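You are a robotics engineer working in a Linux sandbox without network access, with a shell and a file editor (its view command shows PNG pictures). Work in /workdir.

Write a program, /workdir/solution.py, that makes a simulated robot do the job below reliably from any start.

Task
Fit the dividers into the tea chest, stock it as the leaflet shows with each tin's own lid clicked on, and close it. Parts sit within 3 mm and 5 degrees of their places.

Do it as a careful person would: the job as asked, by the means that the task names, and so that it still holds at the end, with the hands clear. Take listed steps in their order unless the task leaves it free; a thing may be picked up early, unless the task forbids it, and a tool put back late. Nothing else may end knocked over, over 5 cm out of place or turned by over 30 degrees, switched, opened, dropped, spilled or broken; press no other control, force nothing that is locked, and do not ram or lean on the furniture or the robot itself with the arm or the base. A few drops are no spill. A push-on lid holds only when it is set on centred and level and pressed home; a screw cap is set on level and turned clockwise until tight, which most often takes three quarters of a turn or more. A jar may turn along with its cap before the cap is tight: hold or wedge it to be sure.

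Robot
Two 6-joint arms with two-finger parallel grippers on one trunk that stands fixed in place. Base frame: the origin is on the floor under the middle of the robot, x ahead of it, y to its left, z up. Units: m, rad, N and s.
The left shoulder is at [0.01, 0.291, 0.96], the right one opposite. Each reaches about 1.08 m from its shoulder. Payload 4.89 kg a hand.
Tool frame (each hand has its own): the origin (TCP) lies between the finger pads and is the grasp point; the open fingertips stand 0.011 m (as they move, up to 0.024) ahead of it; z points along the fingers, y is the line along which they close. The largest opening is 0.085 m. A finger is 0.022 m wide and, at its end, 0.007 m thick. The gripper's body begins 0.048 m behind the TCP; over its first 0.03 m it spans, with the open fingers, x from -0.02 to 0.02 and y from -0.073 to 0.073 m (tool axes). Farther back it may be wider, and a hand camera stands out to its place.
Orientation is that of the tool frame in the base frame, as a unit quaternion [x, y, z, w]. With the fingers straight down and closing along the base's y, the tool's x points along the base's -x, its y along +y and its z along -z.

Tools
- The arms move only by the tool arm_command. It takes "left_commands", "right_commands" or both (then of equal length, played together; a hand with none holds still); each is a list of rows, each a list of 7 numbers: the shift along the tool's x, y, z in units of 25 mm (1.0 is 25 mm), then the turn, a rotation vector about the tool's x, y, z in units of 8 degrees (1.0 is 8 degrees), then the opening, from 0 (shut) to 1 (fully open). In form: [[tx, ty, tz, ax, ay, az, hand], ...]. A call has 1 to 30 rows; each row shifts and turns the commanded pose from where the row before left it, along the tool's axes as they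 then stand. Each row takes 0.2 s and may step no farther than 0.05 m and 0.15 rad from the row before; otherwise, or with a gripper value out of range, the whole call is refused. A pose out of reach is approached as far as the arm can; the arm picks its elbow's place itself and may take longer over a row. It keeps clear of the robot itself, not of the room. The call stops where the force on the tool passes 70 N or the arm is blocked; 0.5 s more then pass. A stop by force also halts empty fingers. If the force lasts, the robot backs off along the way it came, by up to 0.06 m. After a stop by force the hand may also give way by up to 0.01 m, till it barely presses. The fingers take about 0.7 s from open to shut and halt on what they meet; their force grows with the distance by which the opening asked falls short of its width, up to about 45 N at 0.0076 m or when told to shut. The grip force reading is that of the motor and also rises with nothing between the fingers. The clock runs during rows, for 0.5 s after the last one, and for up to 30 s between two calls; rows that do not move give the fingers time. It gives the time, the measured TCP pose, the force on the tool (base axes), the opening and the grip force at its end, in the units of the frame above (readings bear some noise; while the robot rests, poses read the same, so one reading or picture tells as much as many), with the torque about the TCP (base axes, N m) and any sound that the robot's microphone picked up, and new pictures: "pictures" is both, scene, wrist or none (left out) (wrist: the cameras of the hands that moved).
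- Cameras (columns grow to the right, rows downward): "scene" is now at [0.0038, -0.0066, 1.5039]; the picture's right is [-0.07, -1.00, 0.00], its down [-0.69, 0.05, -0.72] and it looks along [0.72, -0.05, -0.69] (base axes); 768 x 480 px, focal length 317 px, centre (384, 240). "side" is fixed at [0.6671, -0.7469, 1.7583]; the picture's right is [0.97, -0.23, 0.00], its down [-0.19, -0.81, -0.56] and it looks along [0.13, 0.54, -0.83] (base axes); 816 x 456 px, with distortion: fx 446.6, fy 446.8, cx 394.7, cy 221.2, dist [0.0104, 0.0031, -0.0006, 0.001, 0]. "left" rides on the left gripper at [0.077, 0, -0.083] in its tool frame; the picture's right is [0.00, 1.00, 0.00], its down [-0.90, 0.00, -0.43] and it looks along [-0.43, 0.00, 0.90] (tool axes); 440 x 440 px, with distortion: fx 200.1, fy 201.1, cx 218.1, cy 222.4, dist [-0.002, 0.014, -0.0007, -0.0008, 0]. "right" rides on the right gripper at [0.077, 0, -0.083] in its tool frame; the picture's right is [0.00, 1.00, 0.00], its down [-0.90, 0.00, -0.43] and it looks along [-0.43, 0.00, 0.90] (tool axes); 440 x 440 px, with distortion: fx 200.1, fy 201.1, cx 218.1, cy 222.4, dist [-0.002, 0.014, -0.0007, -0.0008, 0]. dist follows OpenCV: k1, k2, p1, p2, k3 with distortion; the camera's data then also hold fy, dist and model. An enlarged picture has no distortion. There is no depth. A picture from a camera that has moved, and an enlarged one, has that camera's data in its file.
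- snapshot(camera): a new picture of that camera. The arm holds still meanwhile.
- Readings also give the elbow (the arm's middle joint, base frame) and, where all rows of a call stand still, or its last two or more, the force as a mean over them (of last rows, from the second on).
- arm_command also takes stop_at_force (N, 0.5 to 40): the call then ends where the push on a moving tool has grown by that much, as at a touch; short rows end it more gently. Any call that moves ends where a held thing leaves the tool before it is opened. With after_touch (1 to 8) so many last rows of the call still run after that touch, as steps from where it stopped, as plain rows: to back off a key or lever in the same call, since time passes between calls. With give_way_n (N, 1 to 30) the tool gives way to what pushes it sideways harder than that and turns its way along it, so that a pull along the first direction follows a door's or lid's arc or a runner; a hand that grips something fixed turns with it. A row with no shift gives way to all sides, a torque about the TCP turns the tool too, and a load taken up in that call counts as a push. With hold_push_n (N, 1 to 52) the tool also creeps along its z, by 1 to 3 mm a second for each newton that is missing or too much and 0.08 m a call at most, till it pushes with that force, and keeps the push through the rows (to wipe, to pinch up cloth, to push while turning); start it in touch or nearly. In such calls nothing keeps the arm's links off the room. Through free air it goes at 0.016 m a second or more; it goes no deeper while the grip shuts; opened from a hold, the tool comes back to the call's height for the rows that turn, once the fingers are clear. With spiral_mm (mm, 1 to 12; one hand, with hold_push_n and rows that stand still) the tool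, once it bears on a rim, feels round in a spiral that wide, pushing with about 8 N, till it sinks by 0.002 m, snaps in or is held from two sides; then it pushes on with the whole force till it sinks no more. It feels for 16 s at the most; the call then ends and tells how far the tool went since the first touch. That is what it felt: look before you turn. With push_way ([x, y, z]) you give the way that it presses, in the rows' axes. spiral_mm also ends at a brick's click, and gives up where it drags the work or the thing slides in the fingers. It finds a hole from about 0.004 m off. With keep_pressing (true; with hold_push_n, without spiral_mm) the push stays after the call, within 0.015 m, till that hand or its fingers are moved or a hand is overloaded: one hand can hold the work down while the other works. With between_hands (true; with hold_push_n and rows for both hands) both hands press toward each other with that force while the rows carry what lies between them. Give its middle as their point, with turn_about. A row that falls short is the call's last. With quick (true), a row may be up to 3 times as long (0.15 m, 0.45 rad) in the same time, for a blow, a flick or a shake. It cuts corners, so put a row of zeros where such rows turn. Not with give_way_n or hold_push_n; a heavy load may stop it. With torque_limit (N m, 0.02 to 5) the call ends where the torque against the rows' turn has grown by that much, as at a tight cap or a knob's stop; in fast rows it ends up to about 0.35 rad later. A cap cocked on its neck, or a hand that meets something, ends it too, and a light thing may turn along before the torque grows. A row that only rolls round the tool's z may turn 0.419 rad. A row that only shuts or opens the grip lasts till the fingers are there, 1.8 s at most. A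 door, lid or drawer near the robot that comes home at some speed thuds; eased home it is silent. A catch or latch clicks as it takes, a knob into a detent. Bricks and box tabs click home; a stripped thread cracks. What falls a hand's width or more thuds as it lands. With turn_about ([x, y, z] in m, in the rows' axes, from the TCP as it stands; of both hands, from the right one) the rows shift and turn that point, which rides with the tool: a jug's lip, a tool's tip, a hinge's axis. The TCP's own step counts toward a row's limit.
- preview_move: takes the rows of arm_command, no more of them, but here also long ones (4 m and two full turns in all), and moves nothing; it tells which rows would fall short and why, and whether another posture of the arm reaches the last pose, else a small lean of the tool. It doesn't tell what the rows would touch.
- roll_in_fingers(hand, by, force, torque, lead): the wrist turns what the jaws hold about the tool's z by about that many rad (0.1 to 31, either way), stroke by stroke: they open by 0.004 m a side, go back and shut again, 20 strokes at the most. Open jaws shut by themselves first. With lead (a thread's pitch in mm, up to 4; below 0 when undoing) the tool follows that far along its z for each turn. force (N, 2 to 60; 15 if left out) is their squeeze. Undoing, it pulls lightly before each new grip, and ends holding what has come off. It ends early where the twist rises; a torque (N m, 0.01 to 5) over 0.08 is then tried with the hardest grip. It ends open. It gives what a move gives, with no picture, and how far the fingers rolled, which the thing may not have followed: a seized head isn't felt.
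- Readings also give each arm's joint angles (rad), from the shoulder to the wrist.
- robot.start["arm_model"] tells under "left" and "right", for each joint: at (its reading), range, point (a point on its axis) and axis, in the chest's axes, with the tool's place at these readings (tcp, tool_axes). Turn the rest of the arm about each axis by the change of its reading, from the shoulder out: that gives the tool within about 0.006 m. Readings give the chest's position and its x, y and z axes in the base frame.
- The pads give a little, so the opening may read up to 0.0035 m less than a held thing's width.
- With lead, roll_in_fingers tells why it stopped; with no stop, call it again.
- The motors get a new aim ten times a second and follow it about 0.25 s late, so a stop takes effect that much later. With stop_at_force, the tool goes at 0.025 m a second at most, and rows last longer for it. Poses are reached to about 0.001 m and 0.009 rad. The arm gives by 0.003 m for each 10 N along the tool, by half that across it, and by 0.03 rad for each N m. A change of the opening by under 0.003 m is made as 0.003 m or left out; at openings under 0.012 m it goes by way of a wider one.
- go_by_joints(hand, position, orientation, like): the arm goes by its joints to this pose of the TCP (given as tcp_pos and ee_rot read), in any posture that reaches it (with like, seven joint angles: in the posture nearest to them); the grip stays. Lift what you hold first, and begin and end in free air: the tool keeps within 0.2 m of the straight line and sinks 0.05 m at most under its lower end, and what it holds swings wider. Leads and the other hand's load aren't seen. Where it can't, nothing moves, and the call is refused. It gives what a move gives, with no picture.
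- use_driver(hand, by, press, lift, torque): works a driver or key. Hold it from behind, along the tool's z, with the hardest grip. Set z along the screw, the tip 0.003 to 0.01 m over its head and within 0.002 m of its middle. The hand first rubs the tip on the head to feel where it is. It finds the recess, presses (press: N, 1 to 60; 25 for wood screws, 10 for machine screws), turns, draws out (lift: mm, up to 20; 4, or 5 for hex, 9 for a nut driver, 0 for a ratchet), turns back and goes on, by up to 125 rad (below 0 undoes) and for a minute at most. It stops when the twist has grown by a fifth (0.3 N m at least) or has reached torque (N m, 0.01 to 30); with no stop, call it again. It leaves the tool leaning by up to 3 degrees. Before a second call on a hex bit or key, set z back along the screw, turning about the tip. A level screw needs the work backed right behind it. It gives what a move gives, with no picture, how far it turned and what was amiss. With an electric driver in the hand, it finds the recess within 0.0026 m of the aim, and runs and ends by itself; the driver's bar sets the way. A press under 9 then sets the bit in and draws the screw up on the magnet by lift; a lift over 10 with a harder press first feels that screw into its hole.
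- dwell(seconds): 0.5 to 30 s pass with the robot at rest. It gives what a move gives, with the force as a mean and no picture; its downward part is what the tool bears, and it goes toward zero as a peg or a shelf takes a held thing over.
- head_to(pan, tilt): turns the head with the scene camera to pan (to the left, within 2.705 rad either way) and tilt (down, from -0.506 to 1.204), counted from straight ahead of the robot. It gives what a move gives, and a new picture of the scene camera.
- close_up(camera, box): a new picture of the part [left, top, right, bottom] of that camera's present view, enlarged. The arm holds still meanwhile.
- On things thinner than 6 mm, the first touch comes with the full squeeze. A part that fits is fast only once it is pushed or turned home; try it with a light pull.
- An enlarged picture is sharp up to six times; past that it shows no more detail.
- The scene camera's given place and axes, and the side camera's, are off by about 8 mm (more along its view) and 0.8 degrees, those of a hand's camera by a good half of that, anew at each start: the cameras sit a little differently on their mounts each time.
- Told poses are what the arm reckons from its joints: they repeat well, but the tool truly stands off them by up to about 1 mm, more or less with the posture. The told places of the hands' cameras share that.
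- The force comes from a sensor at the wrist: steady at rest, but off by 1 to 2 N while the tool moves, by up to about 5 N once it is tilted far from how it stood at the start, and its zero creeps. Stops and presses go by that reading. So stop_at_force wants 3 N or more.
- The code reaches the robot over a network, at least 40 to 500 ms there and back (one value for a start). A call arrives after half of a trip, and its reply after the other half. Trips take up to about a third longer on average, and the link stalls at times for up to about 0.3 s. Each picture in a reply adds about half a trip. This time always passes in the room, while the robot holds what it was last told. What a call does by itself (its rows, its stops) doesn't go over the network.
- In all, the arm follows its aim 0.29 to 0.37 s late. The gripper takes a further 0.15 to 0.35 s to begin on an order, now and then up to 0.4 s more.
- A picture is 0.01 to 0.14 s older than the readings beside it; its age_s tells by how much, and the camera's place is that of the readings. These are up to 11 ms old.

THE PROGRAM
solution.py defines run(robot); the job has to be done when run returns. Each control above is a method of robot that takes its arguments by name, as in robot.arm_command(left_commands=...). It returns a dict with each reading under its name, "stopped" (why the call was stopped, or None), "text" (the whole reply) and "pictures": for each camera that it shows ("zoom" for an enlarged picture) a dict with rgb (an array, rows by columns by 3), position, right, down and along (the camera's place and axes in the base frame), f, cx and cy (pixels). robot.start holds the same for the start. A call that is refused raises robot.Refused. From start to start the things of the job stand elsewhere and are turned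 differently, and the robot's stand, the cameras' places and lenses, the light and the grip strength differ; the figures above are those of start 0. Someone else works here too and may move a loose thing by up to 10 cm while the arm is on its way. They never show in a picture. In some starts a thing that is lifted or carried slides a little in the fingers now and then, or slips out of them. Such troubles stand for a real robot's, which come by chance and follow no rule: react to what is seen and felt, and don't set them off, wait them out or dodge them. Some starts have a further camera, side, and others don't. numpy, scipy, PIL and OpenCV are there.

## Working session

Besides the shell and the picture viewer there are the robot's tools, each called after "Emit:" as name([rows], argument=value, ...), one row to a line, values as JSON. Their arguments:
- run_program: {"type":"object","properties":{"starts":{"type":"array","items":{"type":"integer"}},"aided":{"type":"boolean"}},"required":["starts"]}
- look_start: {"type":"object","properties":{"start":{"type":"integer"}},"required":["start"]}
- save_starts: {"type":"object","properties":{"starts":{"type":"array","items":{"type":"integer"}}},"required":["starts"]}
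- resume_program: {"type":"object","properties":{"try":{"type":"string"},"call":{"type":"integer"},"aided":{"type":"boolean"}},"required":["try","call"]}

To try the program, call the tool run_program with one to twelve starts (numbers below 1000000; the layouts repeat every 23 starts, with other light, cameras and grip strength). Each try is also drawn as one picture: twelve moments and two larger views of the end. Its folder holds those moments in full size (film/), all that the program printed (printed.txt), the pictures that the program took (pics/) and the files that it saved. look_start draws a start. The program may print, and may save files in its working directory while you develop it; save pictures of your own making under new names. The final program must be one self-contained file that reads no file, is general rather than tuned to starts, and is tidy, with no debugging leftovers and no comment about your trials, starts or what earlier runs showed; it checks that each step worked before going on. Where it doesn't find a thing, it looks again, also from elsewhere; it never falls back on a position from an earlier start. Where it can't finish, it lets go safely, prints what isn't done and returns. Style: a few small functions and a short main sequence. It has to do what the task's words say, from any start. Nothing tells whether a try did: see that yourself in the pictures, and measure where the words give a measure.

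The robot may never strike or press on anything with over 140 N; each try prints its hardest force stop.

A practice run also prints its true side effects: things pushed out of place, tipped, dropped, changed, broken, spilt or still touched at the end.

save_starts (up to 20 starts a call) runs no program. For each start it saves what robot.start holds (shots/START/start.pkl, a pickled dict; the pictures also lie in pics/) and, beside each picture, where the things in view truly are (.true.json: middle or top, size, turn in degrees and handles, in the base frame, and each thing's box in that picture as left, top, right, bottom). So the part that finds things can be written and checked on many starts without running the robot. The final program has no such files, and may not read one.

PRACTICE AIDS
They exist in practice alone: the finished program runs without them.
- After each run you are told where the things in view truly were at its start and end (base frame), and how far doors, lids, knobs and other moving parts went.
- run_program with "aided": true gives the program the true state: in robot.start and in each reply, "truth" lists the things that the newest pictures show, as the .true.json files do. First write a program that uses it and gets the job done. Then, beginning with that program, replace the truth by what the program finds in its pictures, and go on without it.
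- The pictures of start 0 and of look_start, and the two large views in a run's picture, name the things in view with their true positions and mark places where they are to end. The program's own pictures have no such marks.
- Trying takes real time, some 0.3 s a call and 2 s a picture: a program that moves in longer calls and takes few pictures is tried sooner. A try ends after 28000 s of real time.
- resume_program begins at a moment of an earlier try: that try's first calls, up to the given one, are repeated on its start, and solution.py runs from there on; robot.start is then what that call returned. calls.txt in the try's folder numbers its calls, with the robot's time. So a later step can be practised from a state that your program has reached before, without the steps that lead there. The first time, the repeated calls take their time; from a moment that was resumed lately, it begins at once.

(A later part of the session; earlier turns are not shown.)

```bash
cd /workdir && W=200 dev/lg 020_start61 281 310 'tea chest|free_hands|survey'; echo; W=200 dev/lg 020_start61 346 356 'tea chest|free_hands|survey|moved [0-9.]+ [0-9.]+ fill 0.[0-5]';  dev/ev 020_start61 750 | cut -c1-150 | grep -v "green tin lid\|short divider 3" | head -50; cat dev/t_flip.py | head -50
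```

```text
281 see [104, 105, 106] short divider 3 [793.3 214.3 2.2 y109.0 t89.4] moved 3.0 0.9 fill 0.92 edges 0.67 TRUE [793. 214. 2.] y-71.0 t90
281 see [104, 105, 106] short divider 3 [793.3 214.3 2.2 y109.0 t89.5] moved 3.0 0.9 fill 0.92 edges 0.67 TRUE [793. 214. 2.] y-71.0 t90
281 see [104, 105, 106] short divider 3 [792.4 216.7 2.2 y-71.0 t90.6] moved 0.6 0.8 fill 0.96 edges 0.56 TRUE [793. 214. 2.] y-71.0 t90
281 see [104, 105, 106] short divider 3 [793.2 214.3 2.2 y-71.0 t90.1] moved 3.0 0.4 fill 0.92 edges 0.67 TRUE [793. 214. 2.] y-71.0 t90
281 see [104, 105, 106] short divider 3 [790.1 57.0 30.0 y123.4] moved 0.0 0.0 fill 0.53 edges 0.00 TRUE [791. 57. 30.] y-57.0
281 see [104, 105, 106] short divider 3 [790.1 57.0 30.0 y123.4] moved 0.0 0.0 fill 0.53 edges 0.00 TRUE [791. 57. 30.] y-57.0
281 see [104, 105, 106] short divider 3 [838.5 88.9 30.0 y123.4] moved 0.0 0.0 fill 0.53 edges 0.00 TRUE [839. 89. 30.] y-56.0
281 see [104, 105, 106] short divider 3 [838.5 88.9 30.0 y123.4] moved 0.0 0.0 fill 0.53 edges 0.00 TRUE [839. 89. 30.] y-56.0
281 see [104, 105, 106] short divider 3 [888.6 121.6 29.0 y121.4 t2.0] moved 2.1 2.8 fill -0.25 edges 0.15 TRUE [839. 89. 30.] y-56.0
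281 see [104, 105, 106] short divider 3 [884.8 122.2 16.6 y121.8 t3.2] moved 13.7 3.6 fill -0.19 edges 0.13 TRUE [839. 89. 30.] y-56.0
281 see [104, 105, 106] short divider 3 [793.2 214.3 2.0 y109.0 t90.0] moved 0.0 0.0 fill 0.92 edges 0.67 TRUE [793. 214. 2.] y-71.0 t90
281 mark_votes -> [0.0, 3.0]
281 seek -> [793.2 214.3 2.0 y109.0 t90.0]TRUE [793. 214. 2.] y-71.0 t90
281 take short divider 3[793.2 214.3 2.0 y109.0 t90.0]
281 best -> left cost 44.1 t0 open 60 final False
284 see [107] short divider 3 [793.5 214.5 2.0 y109.1 t90.0] moved 0.3 0.0 fill 0.90 edges 0.67 TRUE [793. 214. 2.] y-71.0 t90
286 see [108, 109] short divider 3 [793.6 214.5 2.0 y109.0 t90.0] moved 0.4 0.0 fill 0.89 edges 0.66 TRUE [793. 214. 2.] y-71.0 t90
286 see [108, 109] short divider 3 [770.4 206.1 22.0 y108.9] moved 7.7 4.1 fill 0.08 edges 0.25 TRUE [793. 214. 2.] y-71.0 t90
286 see [108, 109] short divider 3 [770.4 206.1 22.0 y108.9] moved 7.7 4.1 fill 0.08 edges 0.25 TRUE [793. 214. 2.] y-71.0 t90
286 see [108, 109] short divider 3 [770.4 206.1 22.0 y-71.1] moved 7.9 4.0 fill 0.08 edges 0.25 TRUE [793. 214. 2.] y-71.0 t90
286 see [108, 109] short divider 3 [770.4 206.1 22.0 y-71.1] moved 7.9 4.0 fill 0.08 edges 0.25 TRUE [793. 214. 2.] y-71.0 t90
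286 best -> left cost 43.5 t0 open 60 final False
288 feel -> short 1.1 err [ 0.9 0.6 -0.1] 0.17 F [0.7, 1.2, 1.0] twist 0.12
289 take TROUBLE the fingers did not close on the short divider 3
289 find_again short divider 3 cpu 164 pics 112
293 seek short divider 3(array([793.5, 214.5, 2. ]),)
299 see [111, 112, 113] short divider 3 [792.2 213.1 1.5 y-70.1 t90.9] moved 3.5 1.5 fill 0.93 edges 0.66 TRUE [792. 214. 2.] y-70.0 t90
299 see [111, 112, 113] short divider 3 [792.2 213.1 1.5 y-70.1 t90.8] moved 3.5 1.5 fill 0.93 edges 0.66 TRUE [792. 214. 2.] y-70.0 t90
299 see [111, 112, 113] short divider 3 [792.2 213.1 1.5 y109.9 t90.7] moved 3.7 1.6 fill 0.93 edges 0.65 TRUE [792. 214. 2.] y-70.0 t90
299 see [111, 112, 113] short divider 3 [792.2 213.1 1.5 y109.9 t90.7] moved 3.6 1.7 fill 0.93 edges 0.65 TRUE [792. 214. 2.] y-70.0 t90
299 see [111, 112, 113] short divider 3 [790.1 57.0 30.0 y123.4] moved 0.0 0.0 fill 0.71 edges 0.00 TRUE [791. 57. 30.] y-57.0
299 see [111, 112, 113] short divider 3 [790.1 57.0 30.0 y123.4] moved 0.0 0.0 fill 0.71 edges 0.00 TRUE [791. 57. 30.] y-57.0
299 see [111, 112, 113] short divider 3 [838.5 88.9 30.0 y123.4] moved 0.0 0.0 fill 0.76 edges 0.00 TRUE [839. 89. 30.] y-56.0
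299 see [111, 112, 113] short divider 3 [838.5 88.9 30.0 y123.4] moved 0.0 0.0 fill 0.76 edges 0.00 TRUE [839. 89. 30.] y-56.0
299 see [111, 112, 113] short divider 3 [887.6 122.5 27.2 y122.2 t3.2] moved 3.3 3.4 fill -0.17 edges 0.23 TRUE [839. 89. 30.] y-56.0
299 see [111, 112, 113] short divider 3 [891.9 125.3 35.5 y118.0 t6.1] moved 8.7 8.2 fill -0.07 edges 0.22 TRUE [839. 89. 30.] y-56.0
299 see [111, 112, 113] short divider 3 [792.2 213.1 2.0 y-70.1 t90.0] moved 0.0 0.0 fill 0.93 edges 0.65 TRUE [792. 214. 2.] y-70.0 t90
299 mark_votes -> [-2.8, 0.0]
299 seek -> [792.2 213.1 2.0 y-70.1 t90.0]TRUE [792. 214. 2.] y-70.0 t90
299 take short divider 3[792.2 213.1 2.0 y-70.1 t90.0]
299 best -> left cost 44.1 t0 open 60 final False
302 see [114] short divider 3 [792.3 213.6 2.0 y-70.0 t90.0] moved 0.5 0.1 fill 0.90 edges 0.63 TRUE [792. 214. 2.] y-70.0 t90
304 see [115, 116] short divider 3 [792.2 213.7 2.0 y-70.0 t90.0] moved 0.6 0.1 fill 0.91 edges 0.65 TRUE [792. 214. 2.] y-70.0 t90
304 see [115, 116] short divider 3 [776.1 208.5 22.0 y109.8] moved 4.4 0.1 fill 0.57 edges 0.25 TRUE [792. 214. 2.] y-70.0 t90
304 see [115, 116] short divider 3 [765.8 208.9 22.0 y122.2] moved 14.1 12.3 fill 0.34 edges 0.22 TRUE [792. 214. 2.] y-70.0 t90
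304 see [115, 116] short divider 3 [774.7 212.7 22.0 y109.9] moved 2.5 0.2 fill 0.54 edges 0.20 TRUE [792. 214. 2.] y-70.0 t90
304 see [115, 116] short divider 3 [760.5 208.6 22.0 y117.2] moved 17.2 7.5 fill 0.01 edges 0.13 TRUE [792. 214. 2.] y-70.0 t90
304 best -> left cost 43.5 t0 open 60 final False
306 feel -> short 0.2 err [ 0.1 -0.1 0. ] 0.43 F [-0.2, 1.3, 0.5] twist 0.18
307 take -> opening 44.0 force 20.7 grip [29.1 0.0 20.7 y180.0 t90.0]
307 hand_over left
307 onward -> tool [702.9 248.6 184.6 y180.0 t45.0] drop 0.0 F
309 see [117] short divider 3 [731.3 232.6 168.6 y177.3 t45.2] moved 0.1 0.1 fill 0.88 edges 0.78 TRUE [731. 232. 168.] y-3.0 t45
309 grip change [-0.5 0.4 1.8] turn -3.5 slid 4.2
309 take short divider 3[731.3 232.6 168.6 y177.3 t45.2]
309 best TROUBLE no way to take the short divider 3
309 take TROUBLE no way to take the short divider 3
309 hand_over TROUBLE no way to take the short divider 3
309 find_again short divider 3 cpu 176 pics 120
309 set_down short divider 3
309 onward TROUBLE no way to set the short divider 3 down
309 hover TROUBLE no way to set the short divider 3 down
309 set_down TROUBLE no way to set the short divider 3 down

346 see [127, 128, 129] short divider 3 [737.5 237.1 2.0 y-18.4 t90.1] moved 3.8 1.6 fill 0.92 edges 0.58 TRUE [738. 237. 2.] y162.0 t90
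346 see [127, 128, 129] short divider 3 [737.5 237.1 2.2 y-18.4 t90.0] moved 3.6 1.6 fill 0.92 edges 0.57 TRUE [738. 237. 2.] y162.0 t90
346 see [127, 128, 129] short divider 3 [737.5 237.0 2.1 y-18.5 t89.5] moved 3.7 1.9 fill 0.92 edges 0.55 TRUE [738. 237. 2.] y162.0 t90
346 see [127, 128, 129] short divider 3 [737.5 237.0 2.1 y-18.5 t89.3] moved 3.7 1.9 fill 0.92 edges 0.55 TRUE [738. 237. 2.] y162.0 t90
346 see [127, 128, 129] short divider 3 [790.1 57.0 30.0 y123.4] moved 0.0 0.0 fill 0.78 edges 0.00 TRUE [791. 56. 30.] y-57.0
346 see [127, 128, 129] short divider 3 [790.1 57.0 30.0 y123.4] moved 0.0 0.0 fill 0.78 edges 0.00 TRUE [791. 56. 30.] y-57.0
346 see [127, 128, 129] short divider 3 [838.5 88.9 30.0 y123.4] moved 0.0 0.0 fill 0.65 edges 0.00 TRUE [839. 89. 30.] y-56.0
346 see [127, 128, 129] short divider 3 [838.5 88.9 30.0 y123.4] moved 0.0 0.0 fill 0.65 edges 0.00 TRUE [839. 89. 30.] y-56.0
346 see [127, 128, 129] short divider 3 [737.5 237.0 2.0 y-18.4 t90.0] moved 0.0 0.0 fill 0.92 edges 0.57 TRUE [738. 237. 2.] y162.0 t90
346 mark_votes -> [3.0, 0.0]
346 seek -> [737.5 237.0 2.0 y-18.4 t90.0]TRUE [738. 237. 2.] y162.0 t90
346 take short divider 3[737.5 237.0 2.0 y-18.4 t90.0]
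346 best -> left cost 43.8 t0 open 60 final False
349 see [130] short divider 3 [738.1 237.1 2.0 y-18.4 t90.0] moved 0.5 0.0 fill 0.92 edges 0.63 TRUE [738. 237. 2.] y162.0 t90
351 see [131, 132] short divider 3 [738.0 237.2 2.0 y-18.5 t90.0] moved 0.5 0.1 fill 0.93 edges 0.60 TRUE [738. 237. 2.] y162.0 t90
351 see [131, 132] short divider 3 [715.5 218.3 22.0 y-18.4] moved 17.0 6.8 fill -0.10 edges 0.14 TRUE [738. 237. 2.] y162.0 t90
351 see [131, 132] short divider 3 [700.9 223.2 22.0 y161.8] moved 19.2 7.3 fill -0.10 edges 0.19 TRUE [738. 237. 2.] y162.0 t90
351 best -> left cost 43.7 t0 open 60 final False
353 feel -> short 1.3 err [1. 0.1 0.8] 0.30 F [0.2, 1.5, 1.1] twist -0.05
354 take TROUBLE the fingers did not close on the short divider 3
354 find_again short divider 3 cpu 199 pics 135
759 seek -> [880.5 96.8 33.2 y36.9 t109.6]TRUE [881. 98. 33.] y-6.0 t110
769 seek -> [880.7 96.9 33.7 y-158.8 t109.7]TRUE [881. 98. 33.] y-6.0 t110
779 seek -> [880.8 96.7 33.1 y54.1 t109.7]TRUE [881. 98. 33.] y-6.0 t110
789 seek -> [880.6 96.8 33.5 y58.3 t109.5]TRUE [881. 98. 33.] y-6.0 t110
799 seek -> [880.7 96.8 33.3 y91.5 t109.7]TRUE [881. 98. 33.] y-6.0 t110
809 seek -> [880.5 96.7 33.6 y17.1 t109.6]TRUE [881. 98. 33.] y-6.0 t110
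819 seek -> [880.5 96.8 33.9 y96.6 t109.6]TRUE [881. 98. 33.] y-6.0 t110
829 seek -> [880.6 96.7 34.0 y36.6 t109.6]TRUE [881. 98. 33.] y-6.0 t110
839 DRILL drop red tin lid row 8 of 19
840 hover TROUBLE drill drop
840 find_again red tin lid
850 seek -> [829.5 -59.5 5.4 y-17.0 t0.0]TRUE [829. -59. 5.] y-154.0 t0
894 DRILL drop yellow tin lid row 7 of 21
895 hover TROUBLE drill drop
895 find_again yellow tin lid
905 seek -> [717.4 -73.4 5.4 y94.9 t0.0]
1070 hover TROUBLE the teal carton slipped out
1070 find_again teal carton
1080 seek -> [816.6 327.0 29.8 y-117.3 t0.0]TRUE [816. 327. 30.] y153.0 t0
1308 DRILL FAILED the teal carton could not be fitted
1363 remedy -> blue tin lid off [ 0.4 -2.2 -1.2] proud -0.7 turn 1.2 PUSH 
1369 remedy -> blue tin lid off [ 1.3 -2.1 -1.2] proud -0.9 turn 1.5 PUSH 
1389 seek -> [879.5 94.0 33.2 y29.4 t115.8]TRUE [880. 95. 33.] y-28.0 t116
1399 seek -> [879.5 94.0 33.0 y28.8 t116.0]TRUE [880. 95. 33.] y-28.0 t116
1409 seek -> [879.5 93.9 32.9 y148.8 t115.9]TRUE [880. 95. 33.] y-28.0 t116
1419 seek -> [879.6 93.9 32.8 y42.0 t115.9]TRUE [880. 95. 33.] y-28.0 t116
1429 seek -> [879.5 93.9 33.1 y23.8 t116.0]TRUE [880. 95. 33.] y-28.0 t116
1439 seek -> [879.5 94.0 32.8 y18.1 t115.9]TRUE [880. 95. 33.] y-28.0 t116
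1449 seek -> [879.3 93.8 32.7 y2.4 t115.9]TRUE [880. 95. 33.] y-28.0 t116
1459 seek -> [879.6 93.9 32.8 y-153.3 t115.9]TRUE [880. 95. 33.] y-28.0 t116
1469 seek -> [879.6 93.8 33.0 y-178.0 t116.0]TRUE [880. 95. 33.] y-28.0 t116
1479 seek -> [879.7 94.0 32.8 y-122.7 t116.1]TRUE [880. 95. 33.] y-28.0 t116
1489 seek -> [879.6 93.8 33.2 y-171.9 t116.0]TRUE [880. 95. 33.] y-28.0 t116
1523 END
exec(open('/workdir/dev/t_plan.py').read().replace("'t_plan' in sys.argv[0]","0"))
for s in [int(a) for a in sys.argv[1:]]:
    b,order=mkbench(s); print('start',s)
    for t in order:
        if t.pose is not None and t.shape is LID:
            t.pose=t.pose@spin(X,180); print('   at',t.at); play(b,t,True,2)
        t.pose=b.chest.pose@t.seat
```

```bash
cd /workdir && W=190 dev/lg 020_start61 1060 1135 'tea chest \[|free_hands|survey|fill -|fill 0.[0-3]' | awk '!s[substr($0,1,60)]++' | head -60; cat dev/t_plan.py
```

```text
1060 take teal carton[852.0 318.0 29.8 y-60.0]
1060 best -> left cost 3.4 t0 open 65 F
1063 see [393] teal carton [851.2 318.6 29.8 y-59.9] moved 1.0 0.1 fill 0.96 edges 0.65 TRUE [851. 320. 30.] y120.0
1065 see [394, 395] teal carton [851.0 319.2 29.8 y-60.6] moved 1.5 0.6 fill 0.97 edges 0.58 TRUE [851. 320. 30.] y120.0
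1065 see [394, 395] teal carton [851.1 319.2 29.8 y119.5] moved 2.0 3.4 fill 0.97 edges 0.57 TRUE [851. 320. 30.] y120.0
1065 see [394, 395] teal carton [851.1 319.2 29.8 y29.5] moved 1.9 3.8 fill 0.97 edges 0.58 TRUE [851. 320. 30.] y120.0
1065 see [394, 395] teal carton [851.1 319.2 29.8 y29.4] moved 1.9 3.9 fill 0.97 edges 0.58 TRUE [851. 320. 30.] y120.0
1065 best -> left cost 3.3 t0 open 65 F
1067 feel -> short 0.7 err [-0.1 -0.5 -0.5] 0.39 F [1.4, 2.2, 0.7] twist -0.16
1069 take -> opening 48.8 force 4.7 grip [0.6 0.0 37.0 y180.0 t180.0]
1069 set_down teal carton
1069 onward -> tool [879.7 79.7 83.4 y-56.4] drop 8.4 F
1070 STOP r6 the held thing left the tool; the commanded pose is now the measu [0.7, 1.6, 0.6] [-0.3, 0.2, 0.8]
1070 hover TROUBLE the teal carton slipped out
1070 set_down TROUBLE the teal carton slipped out
1070 find_again teal carton cpu 561 pics 398
1074 seek teal carton(array([852.6, 302.8, 107.8]),)
1080 see [397, 398, 399] teal carton [817.2 325.8 29.3 y-117.5 t3.2] moved 3.3 2.6 fill 0.93 edges 0.59 TRUE [816. 327. 30.] y153.0
1080 see [397, 398, 399] teal carton [817.2 326.0 29.4 y-117.5 t2.9] moved 3.2 2.6 fill 0.93 edges 0.58 TRUE [816. 327. 30.] y153.0
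1080 see [397, 398, 399] teal carton [817.2 325.9 29.3 y152.6 t3.1] moved 3.4 2.8 fill 0.93 edges 0.59 TRUE [816. 327. 30.] y153.0
1080 see [397, 398, 399] teal carton [816.6 327.0 29.8 y-117.3] moved 1.3 0.1 fill 0.96 edges 0.63 TRUE [816. 327. 30.] y153.0
1080 mark_votes -> [3.0, 0.0]
1080 seek -> [816.6 327.0 29.8 y-117.3]TRUE [816. 327. 30.] y153.0
1080 take teal carton[816.6 327.0 29.8 y-117.3]
1080 best -> left cost 3.5 t0 open 65 F
1083 see [400] teal carton [816.9 326.7 29.8 y-117.1] moved 0.5 0.1 fill 0.97 edges 0.72 TRUE [816. 327. 30.] y153.0
1083 best -> left cost 3.4 t0 open 65 F
1085 feel -> short 0.9 err [-0.1 -0.9 0. ] 0.22 F [1.0, 1.2, 0.6] twist 0.06
1087 take -> opening 48.8 force 5.0 grip [0.6 0.0 36.4 y180.0 t180.0]
1087 set_down teal carton
1087 onward -> tool [879.7 79.7 83.4 y-56.4] drop 9.0 F
1090 see [402] teal carton [879.2 78.6 118.5 y-56.5 t0.9] moved 0.1 0.1 fill 0.79 edges 0.87 TRUE [879. 80. 119.] y123.0
1090 grip change [-0.5 -0.4 0.1] turn 1.1 slid 1.2
1090 onward -> tool [879.4 81.0 83.5 y-56.4 t1.1] drop 9.1 F
1091 hover -> F [0.7, 0.8, 0.3] twist -0.01
1092 STOP r14 touch [1.0, 0.6, 0.2] [-0.3, 0.8, 0.9]
1092 feel -> short 37.5 err [-0.4 -0.8 37.5] 0.27 F [1.0, 0.6, 0.2] twist 0.01
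1093 onward -> tool [879.4 81.0 83.5 y-56.4 t1.1] drop 9.1 F
1096 see [404] teal carton [878.3 81.9 122.3 y-56.3 t7.9] moved 0.2 0.1 fill 0.96 edges 0.76 TRUE [878. 83. 122.] y124.0 t8
1096 grip change [ 1.6 0.1 -3.3] turn 7.6 slid 7.3
1096 onward -> tool [877.9 83.1 84.3 y-56.4 t8.8] drop 13.2 F
1097 hover -> F [1.7, 1.3, -0.4] twist -0.01
1098 STOP r15 touch [1.4, 1.2, 0.2] [0.0, 0.4, 0.3]
1098 feel -> short 35.5 err [ 0.5 -0. 35.5] 0.28 F [1.4, 1.2, 0.2] twist -0.01
1099 onward -> tool [850.6 309.0 62.8 y-60.0 t8.8] drop 0.0 final False
1101 see [405] teal carton [851.5 307.1 46.7 y-59.7 t7.1] moved 0.0 0.1 fill 0.98 edges 0.74 TRUE [851. 308. 46.] y120.0 t7
1101 grip change [ 0.4 0.2 -1.6] turn 7.1 slid 5.0
1101 onward -> tool [848.8 323.7 60.8 y-60.0 t15.8] drop 0.0 final False
1103 see [406] teal carton [851.4 318.0 45.0 y-59.9 t0.1] moved 0.0 0.0 fill 0.98 edges 0.75 TRUE [851. 319. 45.] y120.0 t1
1103 grip change [ 0.1 -0.2 0.7] turn 0.0 slid 0.7
1103 onward -> tool [849.0 323.9 61.5 y-60.0 t15.8] drop 0.0 final False
1104 hover -> F [1.3, 1.1, 0.7] twist 0.00
1105 feel -> short 3.6 err [-0.2 -0. 3.5] 0.16 F [0.4, 1.8, 5.7] twist -0.14
1107 take teal carton[852.0 318.0 29.8 y-60.0]
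1107 best -> left cost 3.4 t0 open 65 F
1110 see [407] teal carton [851.6 318.2 29.8 y-60.0] moved 0.5 0.0 fill 0.97 edges 0.68 TRUE [851. 319. 30.] y120.0
1112 see [408, 409] teal carton [851.6 318.5 29.8 y-60.5] moved 0.7 0.5 fill 0.97 edges 0.56 TRUE [851. 319. 30.] y120.0
1112 see [408, 409] teal carton [851.6 318.5 29.8 y29.5] moved 1.5 3.7 fill 0.97 edges 0.55 TRUE [851. 319. 30.] y120.0
1112 best -> left cost 3.3 t0 open 65 F
1114 feel -> short 0.6 err [ 0.3 -0.4 0.3] 0.15 F [0.8, 0.6, 0.4] twist -0.01
exec(open('/workdir/dev/off.py').read())
import pickle
class R: pass
def mkbench(s):
    r=R(); r.start=pickle.load(open(f'/workdir/shots/{s}/start.pkl','rb')); b=Bench(r)
    b.table=np.array([(570,-600),(1180,700)]); b.room=Thing('room',room_shape(595,-575,1270),pose=pose())
    tr=true_things(s); sh=[x for x in tr if x.shape is SHORT]
    for t in b.things:
        m=[x for x in tr if x.name==t.name]
        if t.shape is SHORT: t.pose=sh.pop().pose
        elif m: t.pose=m[0].pose
    b.rack.pose=b.dividers[0].pose@pose((0,-51,-28))
    tins=list(b.tins.values()); lids=list(b.lids.values()); cs=list(b.cartons.values()); xs=(-87,-29,29,87)
    b.dividers[0].seat=pose(-7*Z)
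    for d,x in zip(b.dividers[1:],(-58,0,58)): d.seat=pose((x,0,-7))@spin(Z,90)
    for t,l,c,x in zip(tins,lids,cs,xs): t.seat=pose((x*.993,28.4,-1)); l.seat=pose((x*.993,28.4,25.5)); c.seat=pose((x,-29,1))
    b.cover.seat=pose(50*Z)
    for a in b.arms: a.reading={**a.reading,a.side+'_tcp_pos':(a.home[:3,3]+TABLE_TOP)/1000,a.side+'_ee_rot':[0,1,0,0]}
    return b,b.dividers+[tins[i] for i in(0,3,1,2)]+[lids[i] for i in(0,3,1,2)]+[cs[i] for i in(1,2,0,3)]+[b.cover]
def play(b,t,loud=True,steps=3):
    for k in range(steps):
        t0=time.time(); P=Planner(b,t)
        try: p=P.best()
        except Trouble as e: print('  ',e); return None
        a=p.arm; a.load,a.jaws,a.grip=t,p.jaws,inv(p.grasp)
        tool,d,direct=P.onward(a,p.final or p.jaws is not t.shape.jaws[0]); g=raised(tool,-d)@a.grip
        tip=(p.grasp@pose(fingertip(p.jaws.width)*Z))[:3,3]; a.width=p.jaws.width; a.reading={**a.reading,a.side+'_opening':p.jaws.width/1000}
        way=a.route(p.tool,a.above(tool,b.known()),a.ground(b.known()),a.outline()) is not None; a.load=None
        if loud or not way or not p.final: print('  %-22s %-5s cost %.1f open %d tilt %2.0f/%2.0f tip x%.0f z%.1f drop %.1f %s %.1fs %s'%(t.name,a.side,p.cost,p.opening-p.jaws.width,slope(-p.tool[:3,2]),slope(-tool[:3,2]),tip[0],tip[2],d,'' if p.final else ps(g),time.time()-t0,'' if way else 'NO ROUTE'))
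        t.pose=g
        if p.final: return k
if 't_plan' in sys.argv[0]:
  for s in [int(a) for a in sys.argv[1:] if a!='-q']:
    b,order=mkbench(s); print('start',s)
    for t in order:
        if t.pose is not None: play(b,t,'-q' not in sys.argv)
        t.pose=b.chest.pose@t.seat
```

```bash
cd /workdir && dev/ev 020_start58 0 700 | cut -c1-140 | grep -v "find_again\|hover TROUBLE" | head -60; for f in runs/01[5-9]_*/log.txt runs/020*/log.txt; do grep -H -A0 "left the tool" $f | sed -E 's/runs.//; s/.log.txt: */ /; s/ +/ /g' | cut -c1-60; done | head -40
```

```text
46 DRILL drop long divider row 11 of 18
57 seek -> [768.0 210.1 2.0 y-171.7 t90.0]TRUE [771. 211. 2.] y-172.0 t90
57 take TROUBLE no way to take the long divider
57 make_room long divider
63 DRILL drop red tea tin row 16 of 20
64 make_room TROUBLE drill drop
74 seek -> [771.3 210.6 2.0 y-171.8 t90.0]TRUE [771. 211. 2.] y-172.0 t90
74 take TROUBLE no way to take the long divider
74 make_room long divider
79 take TROUBLE no way to take the long divider
79 make_room long divider
84 take TROUBLE no way to take the long divider
84 make_room long divider
96 take TROUBLE the long divider is not where it was
107 seek -> [684.4 237.7 2.0 y8.2 t90.0]TRUE [684. 238. 2.] y-172.0 t90
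107 take TROUBLE no way to take the long divider
107 make_room long divider
120 take TROUBLE the fingers did not close on the long divider
131 seek -> [644.2 255.3 2.0 y8.0 t90.0]TRUE [644. 256. 2.] y-172.0 t90
139 take TROUBLE the fingers did not close on the long divider
150 seek -> [644.0 260.2 2.0 y7.6 t90.0]TRUE [644. 261. 2.] y-172.0 t90
158 hand_over right
161 take TROUBLE no way to take the long divider
161 onward TROUBLE no way to set the long divider down
173 seek -> [796.4 241.6 2.0 y-179.7 t90.0]TRUE [796. 242. 2.] y0.0 t90
173 take TROUBLE no way to take the long divider
173 make_room long divider
187 take TROUBLE no way to take the long divider
187 make_room long divider
192 DRILL FAILED the long divider could not be fitted
202 DRILL drop short divider 1 row 11 of 18
219 seek -> [782.4 296.7 2.0 y-94.6 t90.0]TRUE [780. 301. 15.] y85.0 t113
226 take TROUBLE the fingers met something on their way to the short divider 1
236 seek -> [780.5 302.4 2.0 y-93.9 t90.0]TRUE [780. 301. 15.] y85.0 t113
241 take TROUBLE the short divider 1 is not where it was
251 seek -> [780.5 302.9 2.0 y-93.9 t90.0]TRUE [780. 301. 15.] y85.0 t113
256 take TROUBLE the short divider 1 is not where it was
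266 seek -> [779.2 301.8 7.7 y85.7 t79.4]TRUE [780. 301. 15.] y85.0 t113
266 take TROUBLE no way to take the short divider 1
266 make_room short divider 1
271 take TROUBLE the long divider is not where it was
271 make_room TROUBLE the long divider is not where it was
281 seek -> [782.1 302.0 15.9 y85.7 t87.3]TRUE [780. 301. 15.] y85.0 t113
289 take TROUBLE the fingers did not close on the short divider 1
299 seek -> [780.0 305.0 2.0 y-96.8 t90.0]TRUE [780. 302. 15.] y83.0 t115
299 take TROUBLE no way to take the short divider 1
299 make_room short divider 1
304 take TROUBLE the long divider is not where it was
304 make_room TROUBLE the long divider is not where it was
314 seek -> [780.0 305.0 2.0 y83.4 t90.0]TRUE [780. 302. 15.] y83.0 t115
314 take TROUBLE no way to take the short divider 1
314 make_room short divider 1
319 take TROUBLE the long divider is not where it was
319 make_room TROUBLE the long divider is not where it was
329 seek -> [780.1 305.1 2.0 y-96.7 t90.0]TRUE [780. 302. 15.] y83.0 t115
329 take TROUBLE no way to take the short divider 1
329 make_room short divider 1
340 take TROUBLE the long divider is not where it was
340 make_room TROUBLE the long divider is not where it was
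350 seek -> [779.2 297.5 2.0 y83.3 t90.0]TRUE [780. 302. 15.] y83.0 t115
016_start24 85 195.9 STOP stopped in row 7 (left hand): the 
016_start32 79 208.7 STOP stopped in row 11 (left hand): the
--
016_start32 172 441.6 STOP stopped in row 5 (left hand): the
019_start47 66 193.8 STOP stopped in row 12 (left hand): the
019_start48 159 401.2 STOP stopped in row 8 (left hand): the
019_start52 78 231.3 STOP stopped in row 18 (left hand): the
020_start58 514 1345.6 STOP stopped in row 16 (left hand): t
020_start61 1070 2927.1 STOP stopped in row 6 (left hand): t
```

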